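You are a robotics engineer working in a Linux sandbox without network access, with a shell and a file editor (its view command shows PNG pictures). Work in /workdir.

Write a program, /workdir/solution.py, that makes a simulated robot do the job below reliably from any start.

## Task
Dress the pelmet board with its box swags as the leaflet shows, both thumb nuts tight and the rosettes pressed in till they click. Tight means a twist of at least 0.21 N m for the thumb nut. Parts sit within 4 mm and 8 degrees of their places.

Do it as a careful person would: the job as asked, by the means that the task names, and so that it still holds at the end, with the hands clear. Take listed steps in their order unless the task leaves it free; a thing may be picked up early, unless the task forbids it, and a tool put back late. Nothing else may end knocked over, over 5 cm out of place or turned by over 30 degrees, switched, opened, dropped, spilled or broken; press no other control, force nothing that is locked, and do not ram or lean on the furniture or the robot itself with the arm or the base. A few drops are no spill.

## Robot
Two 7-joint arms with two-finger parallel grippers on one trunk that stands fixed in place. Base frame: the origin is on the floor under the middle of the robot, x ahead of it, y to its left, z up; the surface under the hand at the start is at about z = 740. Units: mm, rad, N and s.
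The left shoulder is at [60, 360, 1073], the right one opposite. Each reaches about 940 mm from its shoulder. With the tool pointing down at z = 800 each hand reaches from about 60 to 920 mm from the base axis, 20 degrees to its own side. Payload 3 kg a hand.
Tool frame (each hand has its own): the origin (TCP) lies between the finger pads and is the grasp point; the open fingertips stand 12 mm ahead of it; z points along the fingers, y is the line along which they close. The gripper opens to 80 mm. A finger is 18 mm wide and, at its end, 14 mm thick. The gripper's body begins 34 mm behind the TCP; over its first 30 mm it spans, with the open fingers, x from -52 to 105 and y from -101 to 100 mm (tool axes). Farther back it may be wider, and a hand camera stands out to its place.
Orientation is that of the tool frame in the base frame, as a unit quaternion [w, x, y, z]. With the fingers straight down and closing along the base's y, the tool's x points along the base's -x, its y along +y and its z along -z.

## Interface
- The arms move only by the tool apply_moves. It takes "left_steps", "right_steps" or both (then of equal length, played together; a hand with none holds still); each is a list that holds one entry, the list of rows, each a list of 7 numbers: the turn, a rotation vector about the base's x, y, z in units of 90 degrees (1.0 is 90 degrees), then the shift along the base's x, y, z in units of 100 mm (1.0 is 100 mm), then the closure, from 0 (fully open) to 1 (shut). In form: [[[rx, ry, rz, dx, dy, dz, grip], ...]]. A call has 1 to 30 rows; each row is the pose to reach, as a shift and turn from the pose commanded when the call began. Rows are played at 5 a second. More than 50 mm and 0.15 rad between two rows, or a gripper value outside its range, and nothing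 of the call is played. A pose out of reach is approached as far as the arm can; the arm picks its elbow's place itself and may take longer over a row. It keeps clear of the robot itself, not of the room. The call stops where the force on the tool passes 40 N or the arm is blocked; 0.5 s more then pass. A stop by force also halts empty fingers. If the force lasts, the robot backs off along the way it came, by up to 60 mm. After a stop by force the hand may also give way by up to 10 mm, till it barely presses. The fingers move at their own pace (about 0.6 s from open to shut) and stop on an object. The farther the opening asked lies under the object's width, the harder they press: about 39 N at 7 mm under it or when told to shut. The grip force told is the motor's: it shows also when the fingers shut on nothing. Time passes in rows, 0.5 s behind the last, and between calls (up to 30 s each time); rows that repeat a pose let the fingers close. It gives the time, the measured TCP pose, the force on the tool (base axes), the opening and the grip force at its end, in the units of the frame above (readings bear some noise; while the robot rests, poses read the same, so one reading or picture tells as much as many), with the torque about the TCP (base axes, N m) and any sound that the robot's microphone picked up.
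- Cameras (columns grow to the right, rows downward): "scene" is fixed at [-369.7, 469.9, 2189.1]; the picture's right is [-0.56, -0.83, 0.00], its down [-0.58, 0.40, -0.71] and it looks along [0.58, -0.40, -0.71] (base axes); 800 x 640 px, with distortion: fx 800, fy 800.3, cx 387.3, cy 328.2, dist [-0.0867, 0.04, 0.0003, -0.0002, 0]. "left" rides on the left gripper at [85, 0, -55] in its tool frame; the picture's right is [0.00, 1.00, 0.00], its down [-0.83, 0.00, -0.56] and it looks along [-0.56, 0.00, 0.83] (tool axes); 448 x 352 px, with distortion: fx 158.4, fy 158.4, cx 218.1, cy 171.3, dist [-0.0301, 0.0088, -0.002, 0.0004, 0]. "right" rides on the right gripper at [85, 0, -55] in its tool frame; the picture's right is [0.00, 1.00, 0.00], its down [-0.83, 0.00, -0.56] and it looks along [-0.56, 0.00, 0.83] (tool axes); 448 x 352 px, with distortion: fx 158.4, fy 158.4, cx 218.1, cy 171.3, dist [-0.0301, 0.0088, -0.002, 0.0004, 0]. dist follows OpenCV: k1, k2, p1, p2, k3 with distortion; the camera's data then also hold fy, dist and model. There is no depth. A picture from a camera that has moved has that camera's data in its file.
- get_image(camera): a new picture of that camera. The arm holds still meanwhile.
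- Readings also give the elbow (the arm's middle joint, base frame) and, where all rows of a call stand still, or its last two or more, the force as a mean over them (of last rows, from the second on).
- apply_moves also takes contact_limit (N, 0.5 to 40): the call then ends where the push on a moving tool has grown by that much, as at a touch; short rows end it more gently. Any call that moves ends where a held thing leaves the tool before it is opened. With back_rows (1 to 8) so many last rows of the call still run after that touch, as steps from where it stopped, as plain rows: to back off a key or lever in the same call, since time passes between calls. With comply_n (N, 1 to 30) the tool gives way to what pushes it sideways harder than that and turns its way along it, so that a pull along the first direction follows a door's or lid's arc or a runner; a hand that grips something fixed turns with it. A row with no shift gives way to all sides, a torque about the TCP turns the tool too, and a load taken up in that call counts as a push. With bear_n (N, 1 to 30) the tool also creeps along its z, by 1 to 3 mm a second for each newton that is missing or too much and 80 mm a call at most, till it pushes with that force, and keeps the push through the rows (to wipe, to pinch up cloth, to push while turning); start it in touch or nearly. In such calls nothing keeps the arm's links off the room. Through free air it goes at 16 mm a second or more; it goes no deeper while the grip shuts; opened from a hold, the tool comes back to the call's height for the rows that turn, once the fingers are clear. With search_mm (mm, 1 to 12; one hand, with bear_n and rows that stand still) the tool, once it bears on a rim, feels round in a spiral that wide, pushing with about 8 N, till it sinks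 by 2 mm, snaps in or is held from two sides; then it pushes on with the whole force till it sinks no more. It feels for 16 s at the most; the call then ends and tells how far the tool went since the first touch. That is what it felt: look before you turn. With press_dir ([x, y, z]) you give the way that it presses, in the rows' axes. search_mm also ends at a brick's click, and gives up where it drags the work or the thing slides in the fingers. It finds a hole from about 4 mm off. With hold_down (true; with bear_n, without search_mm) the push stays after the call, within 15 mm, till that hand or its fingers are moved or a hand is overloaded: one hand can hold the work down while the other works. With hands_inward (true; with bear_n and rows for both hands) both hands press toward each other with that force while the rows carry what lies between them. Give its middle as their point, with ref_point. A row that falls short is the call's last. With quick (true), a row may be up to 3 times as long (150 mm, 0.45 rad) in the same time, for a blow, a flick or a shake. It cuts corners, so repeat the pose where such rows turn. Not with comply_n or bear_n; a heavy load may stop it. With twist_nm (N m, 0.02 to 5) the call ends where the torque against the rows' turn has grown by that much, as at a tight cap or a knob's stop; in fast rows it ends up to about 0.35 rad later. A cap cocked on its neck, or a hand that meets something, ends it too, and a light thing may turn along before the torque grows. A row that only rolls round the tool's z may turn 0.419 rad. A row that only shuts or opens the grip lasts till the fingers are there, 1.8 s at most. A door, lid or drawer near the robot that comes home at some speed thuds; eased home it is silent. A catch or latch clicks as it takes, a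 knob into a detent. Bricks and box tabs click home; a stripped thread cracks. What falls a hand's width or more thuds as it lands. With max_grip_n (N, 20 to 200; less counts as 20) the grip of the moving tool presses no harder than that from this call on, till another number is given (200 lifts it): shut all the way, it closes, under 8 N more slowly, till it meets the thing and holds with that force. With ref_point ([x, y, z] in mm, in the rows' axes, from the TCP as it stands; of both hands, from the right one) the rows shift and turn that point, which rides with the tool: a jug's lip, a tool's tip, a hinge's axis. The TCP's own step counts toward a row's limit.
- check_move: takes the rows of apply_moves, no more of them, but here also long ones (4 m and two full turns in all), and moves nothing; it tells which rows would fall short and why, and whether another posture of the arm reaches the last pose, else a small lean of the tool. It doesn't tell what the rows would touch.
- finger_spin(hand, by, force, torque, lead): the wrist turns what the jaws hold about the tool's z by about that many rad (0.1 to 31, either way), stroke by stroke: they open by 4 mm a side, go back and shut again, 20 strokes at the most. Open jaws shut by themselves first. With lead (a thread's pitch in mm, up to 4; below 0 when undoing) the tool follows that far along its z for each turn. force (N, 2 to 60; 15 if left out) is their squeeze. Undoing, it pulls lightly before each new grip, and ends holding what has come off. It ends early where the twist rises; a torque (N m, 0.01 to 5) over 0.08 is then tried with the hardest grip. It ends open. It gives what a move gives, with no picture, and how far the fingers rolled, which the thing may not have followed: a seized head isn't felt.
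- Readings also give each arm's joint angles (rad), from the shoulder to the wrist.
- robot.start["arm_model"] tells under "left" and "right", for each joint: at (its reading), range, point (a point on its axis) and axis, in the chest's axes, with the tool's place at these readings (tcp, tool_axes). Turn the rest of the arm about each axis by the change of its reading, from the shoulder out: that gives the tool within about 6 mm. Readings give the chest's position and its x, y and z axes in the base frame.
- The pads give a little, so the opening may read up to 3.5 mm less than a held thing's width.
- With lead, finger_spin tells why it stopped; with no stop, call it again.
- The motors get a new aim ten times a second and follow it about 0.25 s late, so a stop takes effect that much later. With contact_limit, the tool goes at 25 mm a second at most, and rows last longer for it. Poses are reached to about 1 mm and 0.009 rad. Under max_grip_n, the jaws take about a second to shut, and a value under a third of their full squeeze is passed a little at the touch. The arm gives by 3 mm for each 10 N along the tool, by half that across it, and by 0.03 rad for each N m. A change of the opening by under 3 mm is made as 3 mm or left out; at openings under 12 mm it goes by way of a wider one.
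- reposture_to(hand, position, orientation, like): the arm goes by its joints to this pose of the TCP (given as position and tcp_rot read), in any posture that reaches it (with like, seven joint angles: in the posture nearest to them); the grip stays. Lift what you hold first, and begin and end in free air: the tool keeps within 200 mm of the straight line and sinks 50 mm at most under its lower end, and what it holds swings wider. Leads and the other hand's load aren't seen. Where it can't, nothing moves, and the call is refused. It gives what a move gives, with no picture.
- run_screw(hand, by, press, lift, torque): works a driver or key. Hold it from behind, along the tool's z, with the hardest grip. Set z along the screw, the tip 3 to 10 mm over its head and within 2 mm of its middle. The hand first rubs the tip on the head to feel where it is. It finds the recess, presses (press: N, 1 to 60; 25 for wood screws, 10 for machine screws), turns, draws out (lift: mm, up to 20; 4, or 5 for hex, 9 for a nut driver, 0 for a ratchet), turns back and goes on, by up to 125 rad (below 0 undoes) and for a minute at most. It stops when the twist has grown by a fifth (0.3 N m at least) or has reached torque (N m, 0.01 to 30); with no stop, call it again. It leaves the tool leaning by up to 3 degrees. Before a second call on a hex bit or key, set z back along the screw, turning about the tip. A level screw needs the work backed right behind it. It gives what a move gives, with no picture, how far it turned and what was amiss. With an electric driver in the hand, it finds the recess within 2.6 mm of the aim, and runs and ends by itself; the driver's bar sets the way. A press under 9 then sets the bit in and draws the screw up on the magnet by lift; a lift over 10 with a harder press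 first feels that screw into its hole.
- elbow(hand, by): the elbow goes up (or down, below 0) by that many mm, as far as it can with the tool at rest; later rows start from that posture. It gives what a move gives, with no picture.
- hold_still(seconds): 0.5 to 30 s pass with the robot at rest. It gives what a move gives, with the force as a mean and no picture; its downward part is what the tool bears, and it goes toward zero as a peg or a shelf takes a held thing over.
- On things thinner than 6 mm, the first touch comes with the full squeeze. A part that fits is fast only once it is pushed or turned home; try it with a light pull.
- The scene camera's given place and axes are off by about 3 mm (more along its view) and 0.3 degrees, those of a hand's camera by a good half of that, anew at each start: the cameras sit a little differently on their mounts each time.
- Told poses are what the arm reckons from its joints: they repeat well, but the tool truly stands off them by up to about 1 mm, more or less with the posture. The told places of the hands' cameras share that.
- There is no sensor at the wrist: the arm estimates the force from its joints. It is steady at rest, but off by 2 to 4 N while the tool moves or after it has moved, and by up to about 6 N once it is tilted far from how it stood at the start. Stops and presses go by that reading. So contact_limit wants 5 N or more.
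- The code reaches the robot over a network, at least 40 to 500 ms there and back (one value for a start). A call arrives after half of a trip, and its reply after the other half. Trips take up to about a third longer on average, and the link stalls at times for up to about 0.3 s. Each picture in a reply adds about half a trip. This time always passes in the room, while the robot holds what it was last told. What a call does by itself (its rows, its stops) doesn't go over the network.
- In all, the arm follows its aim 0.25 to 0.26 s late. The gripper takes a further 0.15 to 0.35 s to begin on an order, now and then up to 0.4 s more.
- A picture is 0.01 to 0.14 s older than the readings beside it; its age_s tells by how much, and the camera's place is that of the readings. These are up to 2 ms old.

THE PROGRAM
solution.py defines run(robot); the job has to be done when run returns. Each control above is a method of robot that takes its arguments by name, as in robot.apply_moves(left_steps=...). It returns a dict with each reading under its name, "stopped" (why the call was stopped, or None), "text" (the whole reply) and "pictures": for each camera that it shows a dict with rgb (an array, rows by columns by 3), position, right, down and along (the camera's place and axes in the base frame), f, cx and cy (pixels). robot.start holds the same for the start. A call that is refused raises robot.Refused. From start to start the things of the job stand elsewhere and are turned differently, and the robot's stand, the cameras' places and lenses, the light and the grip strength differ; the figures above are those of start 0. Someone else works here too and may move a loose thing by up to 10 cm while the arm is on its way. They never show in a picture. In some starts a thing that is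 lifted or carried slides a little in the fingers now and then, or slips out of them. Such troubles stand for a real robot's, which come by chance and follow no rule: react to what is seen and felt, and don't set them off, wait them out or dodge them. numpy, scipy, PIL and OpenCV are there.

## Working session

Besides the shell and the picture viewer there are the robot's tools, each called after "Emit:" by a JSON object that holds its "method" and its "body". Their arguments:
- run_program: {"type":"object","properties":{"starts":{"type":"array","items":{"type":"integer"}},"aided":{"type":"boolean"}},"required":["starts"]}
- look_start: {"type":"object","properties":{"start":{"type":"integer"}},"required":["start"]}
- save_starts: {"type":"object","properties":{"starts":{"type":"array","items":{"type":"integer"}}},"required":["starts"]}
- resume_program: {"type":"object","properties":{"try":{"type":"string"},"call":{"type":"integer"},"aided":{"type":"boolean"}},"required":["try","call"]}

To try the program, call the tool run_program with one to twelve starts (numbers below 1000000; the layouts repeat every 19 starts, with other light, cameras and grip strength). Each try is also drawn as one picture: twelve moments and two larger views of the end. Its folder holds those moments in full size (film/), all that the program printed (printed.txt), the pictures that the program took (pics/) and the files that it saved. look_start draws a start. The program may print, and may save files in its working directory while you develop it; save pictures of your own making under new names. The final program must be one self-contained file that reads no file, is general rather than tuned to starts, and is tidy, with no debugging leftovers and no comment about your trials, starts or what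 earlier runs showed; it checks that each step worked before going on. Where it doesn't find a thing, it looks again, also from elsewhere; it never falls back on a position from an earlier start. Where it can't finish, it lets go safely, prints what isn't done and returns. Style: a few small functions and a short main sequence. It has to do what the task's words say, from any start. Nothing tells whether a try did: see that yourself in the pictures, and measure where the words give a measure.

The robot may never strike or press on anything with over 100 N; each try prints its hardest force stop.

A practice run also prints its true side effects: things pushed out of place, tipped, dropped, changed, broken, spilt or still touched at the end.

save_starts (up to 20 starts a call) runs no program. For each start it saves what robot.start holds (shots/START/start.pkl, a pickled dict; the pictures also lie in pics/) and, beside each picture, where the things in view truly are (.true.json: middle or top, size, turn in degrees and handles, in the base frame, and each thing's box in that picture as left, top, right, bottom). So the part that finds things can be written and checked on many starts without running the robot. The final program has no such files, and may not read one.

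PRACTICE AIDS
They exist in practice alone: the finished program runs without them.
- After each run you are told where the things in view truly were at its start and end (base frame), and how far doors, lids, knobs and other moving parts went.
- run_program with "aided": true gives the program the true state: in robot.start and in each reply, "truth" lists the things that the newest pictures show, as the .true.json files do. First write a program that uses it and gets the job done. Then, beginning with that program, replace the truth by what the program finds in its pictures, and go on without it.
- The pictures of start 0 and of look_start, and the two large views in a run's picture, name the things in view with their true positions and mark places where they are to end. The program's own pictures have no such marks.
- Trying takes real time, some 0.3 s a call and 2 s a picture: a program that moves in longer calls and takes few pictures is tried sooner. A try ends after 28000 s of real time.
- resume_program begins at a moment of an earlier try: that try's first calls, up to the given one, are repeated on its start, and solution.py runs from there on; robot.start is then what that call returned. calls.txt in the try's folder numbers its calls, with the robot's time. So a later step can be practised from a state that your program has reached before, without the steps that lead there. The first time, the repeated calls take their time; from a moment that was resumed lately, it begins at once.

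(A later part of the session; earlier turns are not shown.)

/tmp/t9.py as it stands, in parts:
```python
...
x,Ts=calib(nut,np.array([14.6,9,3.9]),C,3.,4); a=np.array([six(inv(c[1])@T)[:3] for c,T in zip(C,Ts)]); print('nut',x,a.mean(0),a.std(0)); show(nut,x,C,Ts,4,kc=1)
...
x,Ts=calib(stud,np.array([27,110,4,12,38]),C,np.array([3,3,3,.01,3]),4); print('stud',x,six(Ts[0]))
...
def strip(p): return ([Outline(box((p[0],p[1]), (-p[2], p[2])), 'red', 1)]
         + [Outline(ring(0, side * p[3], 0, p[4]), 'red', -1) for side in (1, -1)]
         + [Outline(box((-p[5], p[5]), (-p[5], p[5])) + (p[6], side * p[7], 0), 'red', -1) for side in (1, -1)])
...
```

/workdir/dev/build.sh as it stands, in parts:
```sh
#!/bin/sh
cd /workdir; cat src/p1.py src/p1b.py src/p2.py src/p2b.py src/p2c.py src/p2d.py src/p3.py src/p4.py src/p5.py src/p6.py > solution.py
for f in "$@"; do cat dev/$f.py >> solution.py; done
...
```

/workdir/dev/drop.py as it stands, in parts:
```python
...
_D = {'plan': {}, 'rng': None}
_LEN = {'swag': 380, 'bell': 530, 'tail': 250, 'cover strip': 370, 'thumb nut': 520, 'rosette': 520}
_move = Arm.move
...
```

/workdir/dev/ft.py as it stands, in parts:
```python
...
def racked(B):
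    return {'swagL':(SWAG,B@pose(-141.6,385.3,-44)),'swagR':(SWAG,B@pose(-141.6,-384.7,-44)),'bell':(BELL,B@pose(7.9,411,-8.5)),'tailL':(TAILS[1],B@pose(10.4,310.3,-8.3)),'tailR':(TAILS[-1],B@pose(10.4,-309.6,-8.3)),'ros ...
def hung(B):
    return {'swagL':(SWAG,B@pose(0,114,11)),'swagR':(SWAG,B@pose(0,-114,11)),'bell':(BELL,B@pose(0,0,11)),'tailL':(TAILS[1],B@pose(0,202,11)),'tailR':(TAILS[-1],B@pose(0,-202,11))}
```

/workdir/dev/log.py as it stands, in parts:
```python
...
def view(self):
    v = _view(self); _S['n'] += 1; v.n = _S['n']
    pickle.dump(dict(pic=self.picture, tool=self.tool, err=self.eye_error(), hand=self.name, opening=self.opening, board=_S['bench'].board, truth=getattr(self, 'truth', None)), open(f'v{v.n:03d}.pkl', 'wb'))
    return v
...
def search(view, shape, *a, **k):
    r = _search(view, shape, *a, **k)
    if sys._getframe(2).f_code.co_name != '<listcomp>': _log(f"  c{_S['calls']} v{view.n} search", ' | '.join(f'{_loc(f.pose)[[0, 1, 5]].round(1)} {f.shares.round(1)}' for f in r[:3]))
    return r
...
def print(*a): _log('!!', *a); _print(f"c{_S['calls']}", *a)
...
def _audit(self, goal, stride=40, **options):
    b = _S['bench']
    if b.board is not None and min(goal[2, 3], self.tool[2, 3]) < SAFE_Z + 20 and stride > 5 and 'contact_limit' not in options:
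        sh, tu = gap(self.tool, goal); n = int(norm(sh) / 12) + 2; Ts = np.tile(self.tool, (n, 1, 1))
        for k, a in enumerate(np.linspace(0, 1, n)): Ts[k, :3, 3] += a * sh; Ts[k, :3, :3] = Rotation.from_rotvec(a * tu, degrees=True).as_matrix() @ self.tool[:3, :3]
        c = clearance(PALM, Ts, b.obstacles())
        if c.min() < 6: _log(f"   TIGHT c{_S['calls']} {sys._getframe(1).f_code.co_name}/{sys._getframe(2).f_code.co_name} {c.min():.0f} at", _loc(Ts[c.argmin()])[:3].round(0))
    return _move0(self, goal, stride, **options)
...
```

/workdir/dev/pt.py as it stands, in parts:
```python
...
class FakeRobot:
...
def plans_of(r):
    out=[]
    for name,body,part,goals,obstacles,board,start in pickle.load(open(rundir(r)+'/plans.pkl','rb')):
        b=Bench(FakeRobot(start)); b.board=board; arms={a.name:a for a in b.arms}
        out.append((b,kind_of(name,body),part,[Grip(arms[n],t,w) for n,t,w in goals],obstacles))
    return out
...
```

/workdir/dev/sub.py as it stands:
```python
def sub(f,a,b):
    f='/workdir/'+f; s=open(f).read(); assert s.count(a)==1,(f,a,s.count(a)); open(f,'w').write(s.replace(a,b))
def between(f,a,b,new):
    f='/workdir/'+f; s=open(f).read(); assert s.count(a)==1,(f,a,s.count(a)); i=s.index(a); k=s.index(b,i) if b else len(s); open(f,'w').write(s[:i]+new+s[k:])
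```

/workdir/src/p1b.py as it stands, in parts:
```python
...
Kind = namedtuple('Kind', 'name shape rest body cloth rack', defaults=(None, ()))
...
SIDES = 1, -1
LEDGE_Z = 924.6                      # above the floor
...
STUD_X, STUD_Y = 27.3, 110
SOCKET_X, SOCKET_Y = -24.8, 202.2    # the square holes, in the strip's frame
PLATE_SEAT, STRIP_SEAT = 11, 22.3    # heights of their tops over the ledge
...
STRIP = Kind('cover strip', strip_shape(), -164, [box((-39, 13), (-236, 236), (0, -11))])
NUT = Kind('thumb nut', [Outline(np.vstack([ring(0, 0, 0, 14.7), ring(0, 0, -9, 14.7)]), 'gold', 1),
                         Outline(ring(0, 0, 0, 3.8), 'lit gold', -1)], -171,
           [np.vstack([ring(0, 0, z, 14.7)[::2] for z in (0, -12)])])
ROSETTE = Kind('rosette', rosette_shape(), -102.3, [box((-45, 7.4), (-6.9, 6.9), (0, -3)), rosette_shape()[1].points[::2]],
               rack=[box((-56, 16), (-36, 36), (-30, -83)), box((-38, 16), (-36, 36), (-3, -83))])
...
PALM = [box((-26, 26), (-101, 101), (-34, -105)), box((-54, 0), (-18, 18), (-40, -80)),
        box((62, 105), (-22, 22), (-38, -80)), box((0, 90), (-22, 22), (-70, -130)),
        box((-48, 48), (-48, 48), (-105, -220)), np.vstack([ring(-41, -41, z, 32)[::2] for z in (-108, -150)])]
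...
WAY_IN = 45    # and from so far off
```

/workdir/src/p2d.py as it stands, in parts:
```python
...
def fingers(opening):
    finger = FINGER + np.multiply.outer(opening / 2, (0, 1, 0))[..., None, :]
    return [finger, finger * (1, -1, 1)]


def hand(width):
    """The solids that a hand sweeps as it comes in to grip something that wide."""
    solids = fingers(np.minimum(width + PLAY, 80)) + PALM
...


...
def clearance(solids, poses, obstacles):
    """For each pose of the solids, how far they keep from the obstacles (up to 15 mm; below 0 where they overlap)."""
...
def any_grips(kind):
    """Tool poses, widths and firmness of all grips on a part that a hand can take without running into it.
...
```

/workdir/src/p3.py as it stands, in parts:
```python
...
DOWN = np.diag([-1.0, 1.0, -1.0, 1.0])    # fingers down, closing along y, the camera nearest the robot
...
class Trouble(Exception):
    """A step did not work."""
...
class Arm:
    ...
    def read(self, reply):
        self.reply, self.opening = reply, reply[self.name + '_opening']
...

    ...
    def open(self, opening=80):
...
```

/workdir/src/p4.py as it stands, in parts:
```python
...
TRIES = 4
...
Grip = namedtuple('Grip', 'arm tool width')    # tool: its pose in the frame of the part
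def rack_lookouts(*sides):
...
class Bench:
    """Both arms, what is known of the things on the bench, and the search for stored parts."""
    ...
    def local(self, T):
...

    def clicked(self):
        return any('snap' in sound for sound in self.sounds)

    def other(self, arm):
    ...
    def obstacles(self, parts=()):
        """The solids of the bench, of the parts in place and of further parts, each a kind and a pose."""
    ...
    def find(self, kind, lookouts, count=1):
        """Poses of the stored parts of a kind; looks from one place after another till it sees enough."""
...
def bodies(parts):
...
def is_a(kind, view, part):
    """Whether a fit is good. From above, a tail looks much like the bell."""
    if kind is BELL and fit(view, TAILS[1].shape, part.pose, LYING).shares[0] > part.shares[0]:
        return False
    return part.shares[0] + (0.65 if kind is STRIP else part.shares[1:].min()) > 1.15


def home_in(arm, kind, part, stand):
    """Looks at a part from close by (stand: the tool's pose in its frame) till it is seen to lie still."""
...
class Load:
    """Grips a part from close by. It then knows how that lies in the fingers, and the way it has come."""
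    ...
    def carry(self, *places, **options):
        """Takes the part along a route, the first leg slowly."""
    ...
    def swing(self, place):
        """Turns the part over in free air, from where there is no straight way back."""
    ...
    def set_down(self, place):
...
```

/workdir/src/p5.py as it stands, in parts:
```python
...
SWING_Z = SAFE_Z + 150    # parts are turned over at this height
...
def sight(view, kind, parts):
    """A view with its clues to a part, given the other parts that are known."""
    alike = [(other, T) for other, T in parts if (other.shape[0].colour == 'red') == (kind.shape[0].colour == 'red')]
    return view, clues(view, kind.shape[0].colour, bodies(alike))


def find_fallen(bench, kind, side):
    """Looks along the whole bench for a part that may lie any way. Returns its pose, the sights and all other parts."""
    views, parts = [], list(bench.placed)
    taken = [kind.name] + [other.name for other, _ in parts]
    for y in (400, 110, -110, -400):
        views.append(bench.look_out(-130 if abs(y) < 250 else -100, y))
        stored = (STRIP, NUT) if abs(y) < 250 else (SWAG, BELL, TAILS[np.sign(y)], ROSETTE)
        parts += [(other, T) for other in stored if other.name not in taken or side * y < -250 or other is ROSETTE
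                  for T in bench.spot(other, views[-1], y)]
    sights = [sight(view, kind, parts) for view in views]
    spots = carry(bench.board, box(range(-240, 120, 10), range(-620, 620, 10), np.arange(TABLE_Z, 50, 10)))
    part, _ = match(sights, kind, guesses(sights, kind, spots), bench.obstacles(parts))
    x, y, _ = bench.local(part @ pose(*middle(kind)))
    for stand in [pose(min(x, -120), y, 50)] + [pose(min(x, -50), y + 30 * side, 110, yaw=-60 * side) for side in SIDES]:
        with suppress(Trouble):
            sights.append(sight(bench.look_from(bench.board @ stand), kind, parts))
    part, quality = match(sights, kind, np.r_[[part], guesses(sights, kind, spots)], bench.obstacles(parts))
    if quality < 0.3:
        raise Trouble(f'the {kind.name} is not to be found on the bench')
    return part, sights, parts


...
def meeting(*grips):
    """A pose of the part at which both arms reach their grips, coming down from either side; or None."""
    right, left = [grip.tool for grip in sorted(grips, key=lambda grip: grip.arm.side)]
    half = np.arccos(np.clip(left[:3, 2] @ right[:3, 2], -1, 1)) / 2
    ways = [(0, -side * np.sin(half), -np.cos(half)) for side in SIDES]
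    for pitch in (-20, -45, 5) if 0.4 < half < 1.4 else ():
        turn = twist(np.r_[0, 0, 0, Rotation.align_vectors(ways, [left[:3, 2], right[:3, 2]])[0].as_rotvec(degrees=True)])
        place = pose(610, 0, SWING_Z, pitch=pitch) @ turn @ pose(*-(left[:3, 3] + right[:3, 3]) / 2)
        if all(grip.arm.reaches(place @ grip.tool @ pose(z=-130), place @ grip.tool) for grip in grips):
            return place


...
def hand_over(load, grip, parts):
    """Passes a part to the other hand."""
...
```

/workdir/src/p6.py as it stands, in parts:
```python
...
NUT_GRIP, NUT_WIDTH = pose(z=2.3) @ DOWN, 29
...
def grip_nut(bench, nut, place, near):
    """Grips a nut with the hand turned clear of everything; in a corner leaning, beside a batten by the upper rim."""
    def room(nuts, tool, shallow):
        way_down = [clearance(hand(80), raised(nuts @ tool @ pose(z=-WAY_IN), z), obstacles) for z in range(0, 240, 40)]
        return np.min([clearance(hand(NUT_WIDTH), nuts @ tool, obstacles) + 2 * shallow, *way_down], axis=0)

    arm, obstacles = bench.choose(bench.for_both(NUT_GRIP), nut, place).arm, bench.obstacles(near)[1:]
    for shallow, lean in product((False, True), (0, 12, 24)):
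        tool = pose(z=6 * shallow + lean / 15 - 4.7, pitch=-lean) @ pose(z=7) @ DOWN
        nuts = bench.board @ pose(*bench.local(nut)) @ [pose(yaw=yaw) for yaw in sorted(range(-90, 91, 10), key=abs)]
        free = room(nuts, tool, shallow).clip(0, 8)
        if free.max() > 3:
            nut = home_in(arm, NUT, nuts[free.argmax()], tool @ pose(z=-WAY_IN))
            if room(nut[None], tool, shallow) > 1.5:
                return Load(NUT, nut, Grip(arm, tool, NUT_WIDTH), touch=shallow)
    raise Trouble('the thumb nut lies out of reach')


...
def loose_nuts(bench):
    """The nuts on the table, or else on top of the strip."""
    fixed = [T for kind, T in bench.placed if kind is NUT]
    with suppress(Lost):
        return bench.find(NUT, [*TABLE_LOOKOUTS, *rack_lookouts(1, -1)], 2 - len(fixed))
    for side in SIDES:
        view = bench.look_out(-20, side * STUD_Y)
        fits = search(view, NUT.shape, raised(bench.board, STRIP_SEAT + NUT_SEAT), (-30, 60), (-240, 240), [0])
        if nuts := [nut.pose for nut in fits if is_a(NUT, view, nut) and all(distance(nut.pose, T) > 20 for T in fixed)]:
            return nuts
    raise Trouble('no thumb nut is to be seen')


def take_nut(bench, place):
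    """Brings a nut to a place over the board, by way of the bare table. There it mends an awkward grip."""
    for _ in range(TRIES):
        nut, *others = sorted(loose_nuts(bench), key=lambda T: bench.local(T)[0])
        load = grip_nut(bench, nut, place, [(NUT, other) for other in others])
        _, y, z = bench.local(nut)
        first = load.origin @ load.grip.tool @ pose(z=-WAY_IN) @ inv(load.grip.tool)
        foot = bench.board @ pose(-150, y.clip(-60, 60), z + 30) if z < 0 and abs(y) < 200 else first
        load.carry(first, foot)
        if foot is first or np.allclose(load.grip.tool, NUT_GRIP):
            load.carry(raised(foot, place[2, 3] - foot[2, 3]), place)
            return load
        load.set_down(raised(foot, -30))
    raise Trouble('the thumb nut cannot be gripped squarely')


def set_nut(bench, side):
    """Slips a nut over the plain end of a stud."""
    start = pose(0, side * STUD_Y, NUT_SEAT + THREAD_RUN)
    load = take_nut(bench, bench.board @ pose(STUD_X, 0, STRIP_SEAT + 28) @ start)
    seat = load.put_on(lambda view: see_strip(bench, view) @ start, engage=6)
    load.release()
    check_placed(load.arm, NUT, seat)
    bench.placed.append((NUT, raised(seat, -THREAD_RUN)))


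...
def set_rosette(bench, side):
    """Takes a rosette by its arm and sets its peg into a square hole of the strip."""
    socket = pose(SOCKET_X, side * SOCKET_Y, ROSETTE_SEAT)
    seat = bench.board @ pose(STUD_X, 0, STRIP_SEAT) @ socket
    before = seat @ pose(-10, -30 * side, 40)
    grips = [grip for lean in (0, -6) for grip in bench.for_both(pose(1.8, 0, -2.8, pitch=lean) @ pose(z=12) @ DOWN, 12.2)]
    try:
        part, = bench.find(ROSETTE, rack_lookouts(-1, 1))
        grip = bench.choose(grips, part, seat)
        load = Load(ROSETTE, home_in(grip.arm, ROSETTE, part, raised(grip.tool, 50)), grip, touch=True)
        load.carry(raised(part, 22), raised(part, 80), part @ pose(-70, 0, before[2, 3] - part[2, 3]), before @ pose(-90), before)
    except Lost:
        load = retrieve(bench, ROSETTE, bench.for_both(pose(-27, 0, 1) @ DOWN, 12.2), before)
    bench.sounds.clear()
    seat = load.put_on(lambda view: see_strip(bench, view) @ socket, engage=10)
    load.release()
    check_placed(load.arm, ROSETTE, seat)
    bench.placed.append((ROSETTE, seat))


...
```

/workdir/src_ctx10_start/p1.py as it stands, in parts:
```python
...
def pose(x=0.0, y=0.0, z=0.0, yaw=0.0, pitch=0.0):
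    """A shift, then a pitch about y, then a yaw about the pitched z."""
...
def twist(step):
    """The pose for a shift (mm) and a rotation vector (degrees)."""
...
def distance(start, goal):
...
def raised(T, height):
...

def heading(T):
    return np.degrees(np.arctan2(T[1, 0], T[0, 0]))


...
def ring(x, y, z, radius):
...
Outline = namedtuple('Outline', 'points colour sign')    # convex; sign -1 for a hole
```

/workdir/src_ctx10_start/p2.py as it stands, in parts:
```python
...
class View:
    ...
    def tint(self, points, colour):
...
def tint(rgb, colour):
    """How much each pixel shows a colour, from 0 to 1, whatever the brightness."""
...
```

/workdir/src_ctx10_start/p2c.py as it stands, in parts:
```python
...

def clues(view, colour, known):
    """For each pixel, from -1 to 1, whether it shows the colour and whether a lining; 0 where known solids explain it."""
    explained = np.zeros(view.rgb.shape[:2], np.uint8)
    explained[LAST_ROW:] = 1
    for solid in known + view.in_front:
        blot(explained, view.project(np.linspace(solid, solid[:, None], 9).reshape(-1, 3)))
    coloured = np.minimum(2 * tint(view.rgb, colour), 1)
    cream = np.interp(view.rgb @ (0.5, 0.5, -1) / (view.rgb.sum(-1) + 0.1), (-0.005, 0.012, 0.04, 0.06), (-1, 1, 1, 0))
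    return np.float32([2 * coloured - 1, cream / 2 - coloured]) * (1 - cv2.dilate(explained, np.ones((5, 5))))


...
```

View /workdir/view/a.png

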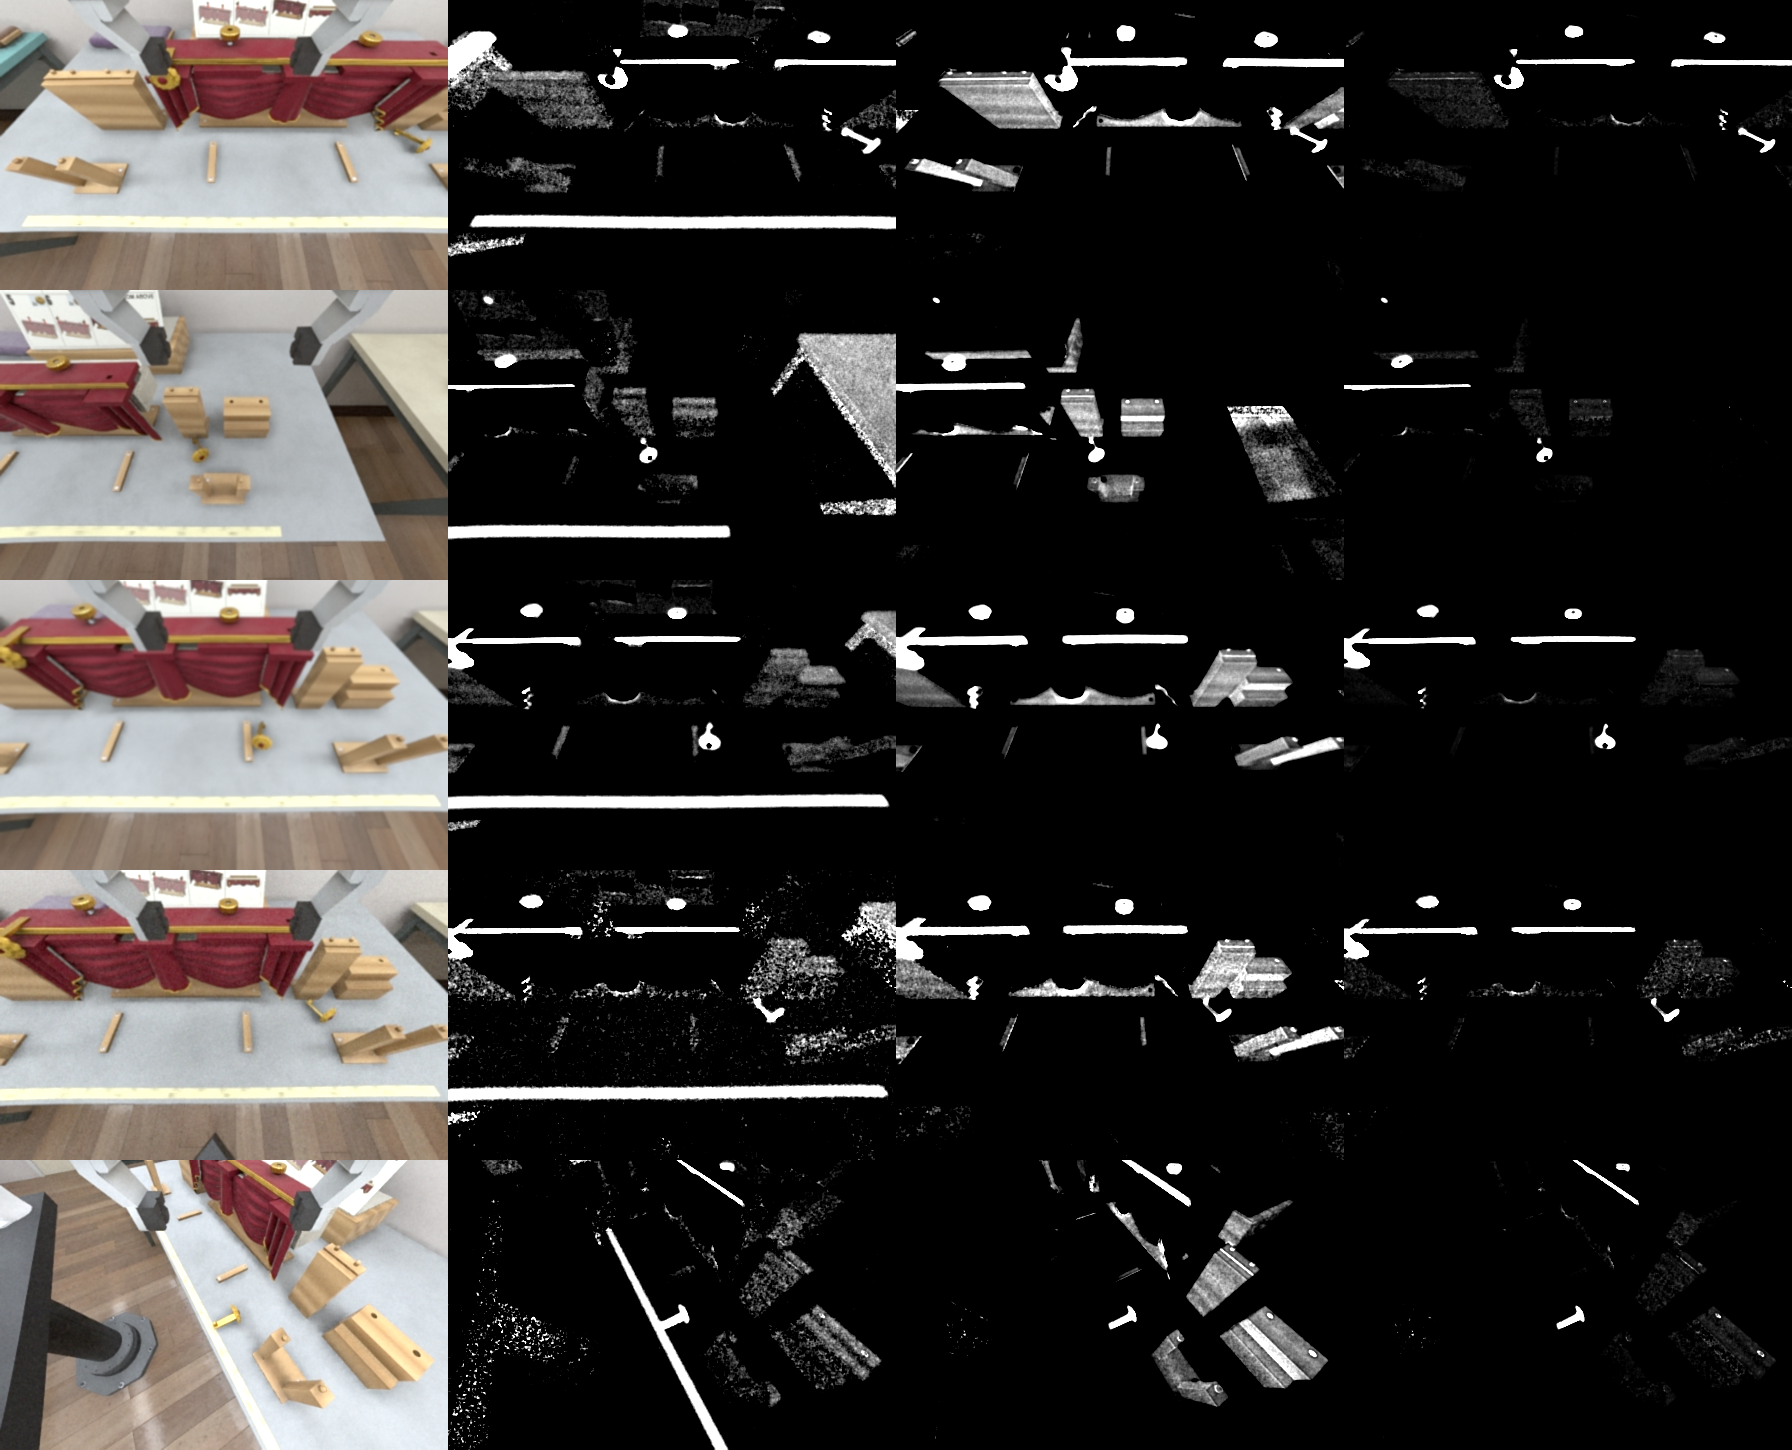

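```bash
cd /workdir && python3 - <<'E'
exec(open('dev/sub.py').read())
sub('src/p2c.py','''def clues(view, colour, known):
    """For each pixel, from -1 to 1, whether it shows the colour and whether a lining; 0 where known solids explain it."""
''','''def clues(view, kind, known):
    """For each pixel, from -1 to 1, whether it shows a part's colour and whether a lining; 0 where known solids explain it."""
''')
sub('src/p2c.py',"coloured = np.minimum(2 * tint(view.rgb, colour), 1)","""brass = tint(view.rgb, 'gold') * tint(view.rgb, 'gilt')
    coloured = np.minimum(2 * (tint(view.rgb, 'red') if kind.shape[0].colour == 'red' else brass), 1)""")
between('src/p5.py',"    alike = [","def find_fallen","""    return view, clues(view, kind, bodies(parts))


""")
sub('src/p5.py',"""    ways = [(0, -side * np.sin(half), -np.cos(half)) for side in SIDES]
    for pitch in (-20, -45, 5) if 0.4 < half < 1.4 else ():
        turn = twist(np.r_[0, 0, 0, Rotation.align_vectors(ways, [left[:3, 2], right[:3, 2]])[0].as_rotvec(degrees=True)])
        place = pose(610, 0, SWING_Z, pitch=pitch) @ turn @""","""    ways = [(0, -side * np.sin(half), -np.cos(half)) for side in SIDES] + [(0, 0, 0.01)]
    turn = Rotation.align_vectors(ways, [left[:3, 2], right[:3, 2], right[:3, 0] + left[:3, 0]])[0].as_rotvec(degrees=True)
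    for pitch in (-20, -45, 5) if half > 0.4 else ():
        place = pose(610, 0, SWING_Z, pitch=pitch) @ twist((0, 0, 0, *turn)) @""")
sub('src/p1b.py',"""ROSETTE = Kind(""","""UPTURNED_NUT = NUT._replace(shape=[Outline(np.vstack([ring(0, 0, 0, 7.5), ring(0, 0, -6.3, 14.7), ring(0, 0, -15, 14.7)]), 'gold', 1),
                                   NUT.shape[1]])
ROSETTE = Kind(""")
sub('src/p4.py',"    return part.shares[0] + (0.65","    return part.shares[0] > 0.45 and part.shares[0] + (0.65")
sub('src/p6.py','''            nut = home_in(arm, NUT, nuts[free.argmax()], tool @ pose(z=-WAY_IN))
            if room(nut[None], tool, shallow) > 1.5:
                return Load(NUT, nut, Grip(arm, tool, NUT_WIDTH), touch=shallow)
''','''            try:
                kind, nut = NUT, home_in(arm, NUT, nuts[free.argmax()], tool @ pose(z=-WAY_IN))
            except Lost:
                kind, nut = UPTURNED_NUT, home_in(arm, UPTURNED_NUT, nuts[free.argmax()], tool @ pose(z=-WAY_IN))
            if room(nut[None], tool, shallow) > 1.5:
                return Load(kind, nut, Grip(arm, tool, NUT_WIDTH), touch=shallow)
''')
between('src/p6.py',"def take_nut(bench, place):","def set_nut",'''def turn_over(bench, load):
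    """Passes an upturned nut to the other hand, which takes it from the other face and crosswise."""
    load.kind, load.held = NUT, load.held @ pose(z=-15, pitch=180, yaw=90)
    load.grip = load.grip._replace(tool=inv(load.held))
    return hand_over(load, Grip(bench.other(load.arm), NUT_GRIP, NUT_WIDTH), bench.placed)


def take_nut(bench, place):
    """Brings a nut to a place over the board, by way of the bare table. There it mends an awkward grip."""
    for _ in range(TRIES):
        nut, *others = sorted(loose_nuts(bench), key=lambda T: bench.local(T)[0])
        load = grip_nut(bench, nut, place, [(NUT, other) for other in others])
        _, y, z = bench.local(nut)
        bare = bench.board @ pose(-150, y.clip(-60, 60), NUT.rest)
        load.carry(load.origin @ load.grip.tool @ pose(z=-WAY_IN) @ inv(load.grip.tool))
        if z > 0 or abs(y) > 200:
            load.carry(raised(load.route[-1], place[2, 3] - load.route[-1][2, 3]))
        else:
            load.carry(raised(bare, 30))
        if load.kind is UPTURNED_NUT:
            load.carry(raised(load.route[-1], SWING_Z - load.route[-1][2, 3]))
            load = turn_over(bench, load)
            load.swing(raised(bare, SWING_Z - bare[2, 3]))
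        elif np.allclose(load.grip.tool, NUT_GRIP) or z > 0 or abs(y) > 200:
            load.carry(raised(load.route[-1], place[2, 3] - load.route[-1][2, 3]), place)
            return load
        load.set_down(bare)
    raise Trouble('the thumb nut cannot be gripped squarely')


''')
E
grep -n "raised(.*\[2, 3\] - \|\[2, 3\])" src/p[3456].py | cut -c1-170
```

```text
src/p3.py:118:        lowest = min(self.tool[2, 3], goal[2, 3])
src/p4.py:67:            near = raised(strip.pose, LEDGE_Z - strip.pose[2, 3])
src/p5.py:47:        route = [first, pose(*out) @ first, pose(*out[:2], SWING_Z - tool[2, 3]) @ first]
src/p5.py:124:    over = place @ pose(-90, 0, SWING_Z - place[2, 3])
src/p6.py:198:            load.carry(raised(load.route[-1], place[2, 3] - load.route[-1][2, 3]))
src/p6.py:202:            load.carry(raised(load.route[-1], SWING_Z - load.route[-1][2, 3]))
src/p6.py:204:            load.swing(raised(bare, SWING_Z - bare[2, 3]))
src/p6.py:206:            load.carry(raised(load.route[-1], place[2, 3] - load.route[-1][2, 3]), place)
src/p6.py:240:        arm.move(raised(axis, arm.tool[2, 3] - axis[2, 3]))
src/p6.py:256:        load.carry(raised(part, 22), raised(part, 80), part @ pose(-70, 0, before[2, 3] - part[2, 3]), before @ pose(-90), before)
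```

```bash
cd /workdir && python3 - <<'E'
exec(open('dev/sub.py').read())
sub('src/p1.py','''def heading(T):''','''def at_height(T, z):
    return raised(T, z - T[2, 3])


def heading(T):''')
between('src/p6.py',"        load.carry(load.origin @ load.grip.tool @ pose(z=-WAY_IN)","        load.set_down(bare)",'''        first, aloft = load.origin @ load.grip.tool @ pose(z=-WAY_IN) @ inv(load.grip.tool), z > 0 or abs(y) > 200
        foot = at_height(first, place[2, 3]) if aloft else raised(bare, 30)
        load.carry(first, foot)
        if load.kind is UPTURNED_NUT:
            load.carry(at_height(foot, SWING_Z))
            load = turn_over(bench, load)
            load.swing(at_height(bare, SWING_Z))
        elif aloft or np.allclose(load.grip.tool, NUT_GRIP):
            load.carry(at_height(foot, place[2, 3]), place)
            return load
''')
sub('src/p4.py',"raised(strip.pose, LEDGE_Z - strip.pose[2, 3])","at_height(strip.pose, LEDGE_Z)")
sub('src/p5.py',"place @ pose(-90, 0, SWING_Z - place[2, 3])","at_height(place @ pose(-90), SWING_Z)")
sub('src/p6.py',"raised(axis, arm.tool[2, 3] - axis[2, 3])","at_height(axis, arm.tool[2, 3])")
sub('src/p6.py',"part @ pose(-70, 0, before[2, 3] - part[2, 3])","at_height(part @ pose(-70), before[2, 3])")
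E
grep -n "def racked" -A12 dev/ft.py; cat > dev/t12.py <<'E'
from pt import *
START=plans_of('047_start1')[0][0].arms[0].robot.start
b=Bench(FakeRobot(START)); B=b.board=pose(736.9,-150.3,924.6)
R=racked(B); H=hung(B); b.racks=[carry(P,s) for k,P in R.values() for s in k.rack]+[carry(B@pose(46.5,y,-102.3),s) for y in (-404,-476) for s in ROSETTE.rack]
b.placed=list(H.values())+[(STRIP,B@pose(STUD_X,0,STRIP_SEAT))]+[(NUT,B@pose(STUD_X,s*110,37.3)) for s in SIDES]
def check(name,kind,tool,route):
    out=[]
    for a,c in zip(route,route[1:]):
        Ts=np.array([pose(*(c-a)[:3,3]*s)@a for s in np.linspace(0,1,30)])
        out.append('%.0f/%.0f'%(clearance(PALM,Ts@tool,b.obstacles()).min(),clearance(kind.body,Ts,b.obstacles()).min()))
    print(name,out)
for side,y in ((1,-404),(1,-476),(-1,-404),(-1,-476)):
  for lean in (0,-6):
    part=B@pose(46.5,y,-102.3); seat=B@pose(STUD_X+SOCKET_X,side*SOCKET_Y,STRIP_SEAT+4); before=seat@pose(-10,-30*side,40)
    check(f'ros {side} {y} {lean}',ROSETTE,pose(1.8,0,-2.8,pitch=lean)@pose(z=12)@DOWN,[raised(part,22),raised(part,80),at_height(part@pose(-70),before[2,3]),before@pose(-90),before])
g=Grip(b.arms[0],inv(inv(NUT_GRIP)@pose(z=-15,pitch=180,yaw=90)),29); t=Grip(b.arms[1],NUT_GRIP,29)
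for G,T in ((g,t),(g._replace(arm=b.arms[1]),t._replace(arm=b.arms[0]))):
    m=meeting(G,T); print(None if m is None else [(m@x.tool)[:3].round(1).tolist() for x in (G,T)], clearance(hand(29),T.tool[None],[carry(G.tool,s) for s in fingers(29)+PALM]))
print(len(any_grips(ROSETTE)[0]),np.unique(any_grips(ROSETTE)[1]))
E
cd dev && python3 t12.py && python3 t9.py 054_start3:82 054_start6:86 054_start15:77 054_start17:121 054_start12:90 2>&1 | tail
```

```text
10:def racked(B):
11-    return {'swagL':(SWAG,B@pose(-141.6,385.3,-44)),'swagR':(SWAG,B@pose(-141.6,-384.7,-44)),'bell':(BELL,B@pose(7.9,411,-8.5)),'tailL':(TAILS[1],B@pose(10.4,310.3,-8.3)),'tailR':(TAILS[-1],B@pose(10.4,-309.6,-8.3)),'ros1':(ROSETTE,B@pose(46.5,-404,-102.3)),'ros2':(ROSETTE,B@pose(46.5,-476,-102.3))}
12-def hung(B):
13-    return {'swagL':(SWAG,B@pose(0,114,11)),'swagR':(SWAG,B@pose(0,-114,11)),'bell':(BELL,B@pose(0,0,11)),'tailL':(TAILS[1],B@pose(0,202,11)),'tailR':(TAILS[-1],B@pose(0,-202,11))}
ros 1 -404 0 ['1/9', '15/15', '15/15', '15/15']
ros 1 -404 -6 ['-7/9', '15/15', '15/15', '15/15']
ros 1 -476 0 ['15/9', '15/15', '15/15', '15/15']
ros 1 -476 -6 ['15/9', '15/15', '15/15', '15/15']
ros -1 -404 0 ['1/9', '15/15', '15/15', '15/15']
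ros -1 -404 -6 ['-7/9', '15/15', '15/15', '15/15']
ros -1 -476 0 ['15/9', '15/15', '15/15', '15/15']
ros -1 -476 -6 ['15/9', '15/15', '15/15', '15/15']
[[[0.4, 0.9, 0.0, 610.0], [-0.0, 0.0, 1.0, -9.8], [0.9, -0.4, 0.0, 1184.6]], [[-0.9, -0.4, 0.0, 610.0], [0.0, 0.0, -1.0, 9.8], [0.4, -0.9, 0.0, 1184.6]]] [14.5]
[[[-0.9, -0.4, 0.0, 610.0], [-0.0, -0.0, -1.0, 9.8], [0.4, -0.9, 0.0, 1184.6]], [[0.4, 0.9, -0.0, 610.0], [0.0, 0.0, 1.0, -9.8], [0.9, -0.4, -0.0, 1184.6]]] [14.5]
270 [14. 38. 40.]
054_start15 77 rosette q 0.44 [ -46. -321. -168.] tilt 158 11s TRUE [-22. 203.  19.] tilt 0 vs
054_start17 121 rosette q 0.79 [-176. -253. -171.] tilt 159 11s TRUE [-176. -253. -168.] tilt 162 vs
Traceback (most recent call last):
  File "/workdir/dev/t9.py", line 14, in <module>
    r,l=a.split(':'); redo(r,int(l))
                      ~~~~^^^^^^^^^^
  File "/workdir/dev/t9.py", line 11, in redo
    print(r,last,name,'q %.2f %s tilt %.0f %.0fs'%(q,carry(inv(B)@T,middle(kind))[0].round(0),np.degrees(np.arccos(T[2,2])),time.time()-t),re.search(r'TRUE.*? vs',tr).group(0),flush=True)
                                                                                                                                           ^^^^^^^^^^^^^^^^^^^^^^^^^^^^^^^^^
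AttributeError: 'NoneType' object has no attribute 'group'
```

```bash
cd /workdir && python3 - <<'E'
exec(open('dev/sub.py').read())
sub('src/p6.py',"        part, = bench.find(ROSETTE, rack_lookouts(-1, 1))\n","        part = max(bench.find(ROSETTE, rack_lookouts(-1, 1), 2 - bench.count(ROSETTE)), key=lambda T: distance(T, bench.board))\n")
sub('src/p4.py','''    def clicked(self):''','''    def count(self, kind):
        return sum(other is kind for other, _ in self.placed)

    def clicked(self):''')
sub('src/p6.py','''    fixed = [T for kind, T in bench.placed if kind is NUT]
''','')
sub('src/p6.py',"2 - len(fixed))","2 - bench.count(NUT))")
sub('src/p6.py',"        if nuts := [nut.pose for nut in fits if is_a(NUT, view, nut) and all(distance(nut.pose, T) > 20 for T in fixed)]:",
"        if nuts := [nut.pose for nut in fits if is_a(NUT, view, nut) and all(distance(nut.pose, T) > 20 for _, T in bench.placed)]:")
sub('dev/t9.py',"re.search(r'TRUE.*? vs',tr).group(0)","(re.search(r'TRUE.*? vs',tr) or [''])[0]")
sub('dev/drop.py',"'rosette': 520}","'rosette': 480}")
sub('dev/log.py',"if c.min() < 6:","if c.min() < 5:")
E
dev/build.sh log drop x26
```

```text
1542 solution.py
```

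Emit:
{"method": "run_program", "body": {"starts": [1,3,6,12,8,9], "aided": true}}

```text
start 1: the program ran to its end; ended at 1137 s after 479 calls; force stops 0; side effects: none; picture: runs/055_start1/film.png
truly, at the start (base frame, mm): sample swag middle [587.0, 235.0, 815.0], turned -90.0 degrees; sample swag middle [587.0, -535.0, 815.0], turned -90.0 degrees; pleated tail middle [733.0, 160.0, 832.0], turned -90.0 degrees; pleated tail middle [733.0, -460.0, 832.0], turned -90.0 degrees; fabric bell middle [732.0, 260.0, 858.0], turned -90.0 degrees; cover strip middle [665.0, -131.0, 756.0], turned -95.0 degrees; thumb nut middle [560.0, -51.0, 747.0], turned -120.0 degrees; gold rosette middle [760.0, -554.0, 814.0], turned -90.0 degrees; thumb nut middle [583.0, -154.0, 747.0], turned -87.0 degrees; gold rosette middle [760.0, -626.0, 814.0], turned -90.0 degrees
truly, at the end (base frame, mm): sample swag middle [727.0, -36.0, 870.0], turned -90.0 degrees; sample swag middle [727.0, -265.0, 870.0], turned -90.0 degrees; pleated tail middle [724.0, 51.0, 852.0], turned -90.0 degrees; pleated tail middle [722.0, -352.0, 852.0], turned -90.0 degrees; fabric bell middle [722.0, -151.0, 877.0], turned -90.0 degrees; cover strip middle [751.0, -150.0, 943.0], turned -90.0 degrees; thumb nut middle [764.0, -260.0, 956.0], turned -124.0 degrees; gold rosette middle [713.0, 52.0, 943.0], turned -90.0 degrees; thumb nut middle [675.0, -233.0, 747.0], turned -87.0 degrees; gold rosette middle [690.0, -453.0, 756.0], turned 10.0 degrees
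c246 the held thing left the tool; 5 more tries
c288 the thumb nut lies out of reach; 5 more tries
c291 the thumb nut lies out of reach; 4 more tries
c297 the thumb nut lies out of reach; 3 more tries
c301 the thumb nut lies out of reach; 2 more tries
c307 the thumb nut lies out of reach; 1 more tries
c314 the thumb nut lies out of reach; 0 more tries
GAVE UP 10 the thumb nut lies out of reach
c330 the held thing left the tool; 5 more tries
c425 the rosette lies out of reach; 5 more tries
c462 the rosette lies out of reach; 4 more tries
GAVE UP 14 enough
ALL DONE

start 3: the program ran to its end; ended at 1117 s after 470 calls; force stops 0; side effects: none; picture: runs/055_start3/film.png
truly, at the start (base frame, mm): sample swag middle [587.0, 235.0, 815.0], turned -90.0 degrees; sample swag middle [587.0, -535.0, 815.0], turned -90.0 degrees; pleated tail middle [733.0, 160.0, 832.0], turned -90.0 degrees; pleated tail middle [733.0, -460.0, 832.0], turned -90.0 degrees; fabric bell middle [732.0, 260.0, 858.0], turned -90.0 degrees; cover strip middle [657.0, -127.0, 756.0], turned -90.0 degrees; thumb nut middle [576.0, -159.0, 747.0], turned -100.0 degrees; gold rosette middle [760.0, -554.0, 814.0], turned -90.0 degrees; thumb nut middle [569.0, -102.0, 747.0], turned -119.0 degrees; gold rosette middle [760.0, -626.0, 814.0], turned -90.0 degrees
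truly, at the end (base frame, mm): sample swag middle [727.0, -36.0, 870.0], turned -90.0 degrees; sample swag middle [727.0, -265.0, 870.0], turned -90.0 degrees; pleated tail middle [723.0, 51.0, 851.0], turned -91.0 degrees; pleated tail middle [723.0, -353.0, 852.0], turned -90.0 degrees; fabric bell middle [722.0, -150.0, 878.0], turned -90.0 degrees; cover strip middle [752.0, -151.0, 943.0], turned -90.0 degrees; thumb nut middle [764.0, -260.0, 956.0], turned -109.0 degrees; gold rosette middle [716.0, 51.0, 943.0], turned -90.0 degrees; thumb nut middle [693.0, -60.0, 747.0], turned -130.0 degrees; gold rosette middle [689.0, -552.0, 753.0], turned -94.0 degrees
c18 the thumb nut is not where it was; 5 more tries
c250 the held thing left the tool; 5 more tries
c301 the held thing left the tool; 5 more tries
c306 the thumb nut lies out of reach; 4 more tries
c308 the thumb nut lies out of reach; 3 more tries
c310 the thumb nut lies out of reach; 2 more tries
c312 the thumb nut lies out of reach; 1 more tries
c314 the thumb nut lies out of reach; 0 more tries
GAVE UP 10 the thumb nut lies out of reach
c329 the held thing left the tool; 5 more tries
c419 the rosette lies out of reach; 5 more tries
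c453 the rosette lies out of reach; 4 more tries
GAVE UP 14 enough
ALL DONE

start 6: the program ran to its end; ended at 1165 s after 469 calls; force stops 0; side effects: none; picture: runs/055_start6/film.png
truly, at the start (base frame, mm): sample swag middle [587.0, 235.0, 815.0], turned -90.0 degrees; sample swag middle [587.0, -535.0, 815.0], turned -90.0 degrees; pleated tail middle [733.0, 160.0, 832.0], turned -90.0 degrees; pleated tail middle [733.0, -460.0, 832.0], turned -90.0 degrees; fabric bell middle [732.0, 260.0, 858.0], turned -90.0 degrees; cover strip middle [679.0, -151.0, 756.0], turned -88.0 degrees; thumb nut middle [558.0, -123.0, 747.0], turned -122.0 degrees; gold rosette middle [760.0, -554.0, 814.0], turned -90.0 degrees; thumb nut middle [561.0, -233.0, 747.0], turned -81.0 degrees; gold rosette middle [760.0, -626.0, 814.0], turned -90.0 degrees
truly, at the end (base frame, mm): sample swag middle [726.0, -36.0, 870.0], turned -90.0 degrees; sample swag middle [726.0, -265.0, 870.0], turned -90.0 degrees; pleated tail middle [723.0, 52.0, 851.0], turned -90.0 degrees; pleated tail middle [722.0, -353.0, 852.0], turned -90.0 degrees; fabric bell middle [722.0, -150.0, 878.0], turned -90.0 degrees; cover strip middle [751.0, -149.0, 943.0], turned -90.0 degrees; thumb nut middle [764.0, -40.0, 964.0], turned -111.0 degrees; gold rosette middle [715.0, 53.0, 943.0], turned -90.0 degrees; gold rosette middle [710.0, -379.0, 757.0], turned 49.0 degrees
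c232 the held thing left the tool; 5 more tries
c282 the held thing left the tool; 5 more tries
c324 the held thing left the tool; 5 more tries
c418 the rosette lies out of reach; 5 more tries
c452 the rosette lies out of reach; 4 more tries
GAVE UP 14 enough
ALL DONE

start 12: the program ran to its end; ended at 1110 s after 480 calls; force stops 0; side effects: none; picture: runs/055_start12/film.png
truly, at the start (base frame, mm): sample swag middle [587.0, 235.0, 815.0], turned -90.0 degrees; sample swag middle [587.0, -535.0, 815.0], turned -90.0 degrees; pleated tail middle [733.0, 160.0, 832.0], turned -90.0 degrees; pleated tail middle [733.0, -460.0, 832.0], turned -90.0 degrees; fabric bell middle [732.0, 260.0, 858.0], turned -90.0 degrees; cover strip middle [676.0, -141.0, 756.0], turned -94.0 degrees; thumb nut middle [555.0, -13.0, 747.0], turned -107.0 degrees; gold rosette middle [760.0, -554.0, 814.0], turned -90.0 degrees; thumb nut middle [550.0, -263.0, 747.0], turned -116.0 degrees; gold rosette middle [760.0, -626.0, 814.0], turned -90.0 degrees
truly, at the end (base frame, mm): sample swag middle [726.0, -35.0, 870.0], turned -90.0 degrees; sample swag middle [727.0, -265.0, 870.0], turned -90.0 degrees; pleated tail middle [723.0, 51.0, 851.0], turned -90.0 degrees; pleated tail middle [723.0, -353.0, 852.0], turned -90.0 degrees; fabric bell middle [721.0, -151.0, 878.0], turned -90.0 degrees; cover strip middle [751.0, -150.0, 943.0], turned -90.0 degrees; thumb nut middle [764.0, -40.0, 964.0], turned -112.0 degrees; gold rosette middle [714.0, 52.0, 943.0], turned -90.0 degrees; thumb nut middle [764.0, -260.0, 956.0], turned -125.0 degrees; gold rosette middle [692.0, -417.0, 757.0], turned 34.0 degrees
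c224 the held thing left the tool; 5 more tries
c314 the rosette is not to be found on the bench; 5 more tries
c329 the held thing left the tool; 4 more tries
c425 the rosette lies out of reach; 5 more tries
c463 the rosette lies out of reach; 4 more tries
GAVE UP 14 enough
ALL DONE

start 8: the program ran to its end; ended at 1324 s after 516 calls; force stops 0; side effects: none; picture: runs/055_start8/film.png
truly, at the start (base frame, mm): sample swag middle [587.0, 235.0, 815.0], turned -90.0 degrees; sample swag middle [587.0, -535.0, 815.0], turned -90.0 degrees; pleated tail middle [733.0, 160.0, 832.0], turned -90.0 degrees; pleated tail middle [733.0, -460.0, 832.0], turned -90.0 degrees; fabric bell middle [732.0, 260.0, 858.0], turned -90.0 degrees; cover strip middle [645.0, -171.0, 756.0], turned -91.0 degrees; thumb nut middle [560.0, -121.0, 747.0], turned -105.0 degrees; gold rosette middle [760.0, -554.0, 814.0], turned -90.0 degrees; thumb nut middle [556.0, -189.0, 747.0], turned -74.0 degrees; gold rosette middle [760.0, -626.0, 814.0], turned -90.0 degrees
truly, at the end (base frame, mm): sample swag middle [727.0, -36.0, 870.0], turned -90.0 degrees; sample swag middle [726.0, -265.0, 870.0], turned -90.0 degrees; pleated tail middle [724.0, 52.0, 852.0], turned -90.0 degrees; pleated tail middle [723.0, -352.0, 852.0], turned -90.0 degrees; fabric bell middle [722.0, -151.0, 877.0], turned -90.0 degrees; cover strip middle [751.0, -150.0, 943.0], turned -90.0 degrees; thumb nut middle [685.0, -180.0, 747.0], turned -114.0 degrees; gold rosette middle [715.0, 52.0, 943.0], turned -90.0 degrees; thumb nut middle [764.0, -260.0, 956.0], turned -77.0 degrees; gold rosette middle [628.0, -635.0, 771.0], turned 164.0 degrees
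c228 the held thing left the tool; 5 more tries
c276 the thumb nut lies out of reach; 5 more tries
c279 the thumb nut lies out of reach; 4 more tries
c282 the thumb nut lies out of reach; 3 more tries
c285 the thumb nut lies out of reach; 2 more tries
c288 the thumb nut lies out of reach; 1 more tries
c291 the thumb nut lies out of reach; 0 more tries
GAVE UP 10 the thumb nut lies out of reach
c306 the held thing left the tool; 5 more tries
solution.py:975: UserWarning: Optimal rotation is not uniquely or poorly defined for the given sets of vectors.
  turn = Rotation.align_vectors(ways, [left[:3, 2], right[:3, 2], right[:3, 0] + left[:3, 0]])[0].as_rotvec(degrees=True)
c451 the rosette is no longer as it was gripped; 5 more tries
c499 the rosette lies out of reach; 4 more tries
GAVE UP 14 enough
ALL DONE

start 9: the program ran to its end; ended at 2066 s after 948 calls; force stops 0; side effects: pm nut0 on the floor; picture: runs/055_start9/film.png
truly, at the start (base frame, mm): sample swag middle [587.0, 235.0, 815.0], turned -90.0 degrees; sample swag middle [587.0, -535.0, 815.0], turned -90.0 degrees; pleated tail middle [733.0, 160.0, 832.0], turned -90.0 degrees; pleated tail middle [733.0, -460.0, 832.0], turned -90.0 degrees; fabric bell middle [732.0, 260.0, 858.0], turned -90.0 degrees; cover strip middle [685.0, -147.0, 756.0], turned -89.0 degrees; thumb nut middle [598.0, -89.0, 747.0], turned -63.0 degrees; gold rosette middle [761.0, -554.0, 814.0], turned -90.0 degrees; thumb nut middle [617.0, -241.0, 747.0], turned -79.0 degrees; gold rosette middle [761.0, -626.0, 814.0], turned -90.0 degrees
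truly, at the end (base frame, mm): sample swag middle [726.0, -35.0, 870.0], turned -90.0 degrees; sample swag middle [726.0, -264.0, 870.0], turned -90.0 degrees; pleated tail middle [723.0, 53.0, 851.0], turned -92.0 degrees; pleated tail middle [723.0, -352.0, 852.0], turned -89.0 degrees; fabric bell middle [722.0, -151.0, 877.0], turned -90.0 degrees; cover strip middle [751.0, -149.0, 943.0], turned -90.0 degrees; gold rosette middle [620.0, -633.0, 771.0], turned -158.0 degrees; thumb nut middle [764.0, -260.0, 956.0], turned -51.0 degrees; gold rosette middle [707.0, -338.0, 757.0], turned 43.0 degrees
c240 the thumb nut is not where it was; 5 more tries
c256 the held thing left the tool; 4 more tries
c358 no thumb nut is to be seen; 5 more tries
c394 no thumb nut is to be seen; 4 more tries
c430 no thumb nut is to be seen; 3 more tries
c466 no thumb nut is to be seen; 2 more tries
c502 no thumb nut is to be seen; 1 more tries
c538 no thumb nut is to be seen; 0 more tries
GAVE UP 10 no thumb nut is to be seen
c553 the held thing left the tool; 5 more tries
c587 the right hand cannot reach; 4 more tries
c628 the right hand cannot reach; 3 more tries
c669 the right hand cannot reach; 2 more tries
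c710 the right hand cannot reach; 1 more tries
c751 the right hand cannot reach; 0 more tries
GAVE UP 12 the right hand cannot reach
c792 the held thing left the tool; 5 more tries
c833 the rosette lies out of reach; 4 more tries
solution.py:975: UserWarning: Optimal rotation is not uniquely or poorly defined for the given sets of vectors.
  turn = Rotation.align_vectors(ways, [left[:3, 2], right[:3, 2], right[:3, 0] + left[:3, 0]])[0].as_rotvec(degrees=True)
c921 the rosette is no longer as it was gripped; 3 more tries
GAVE UP 14 enough
ALL DONE
```

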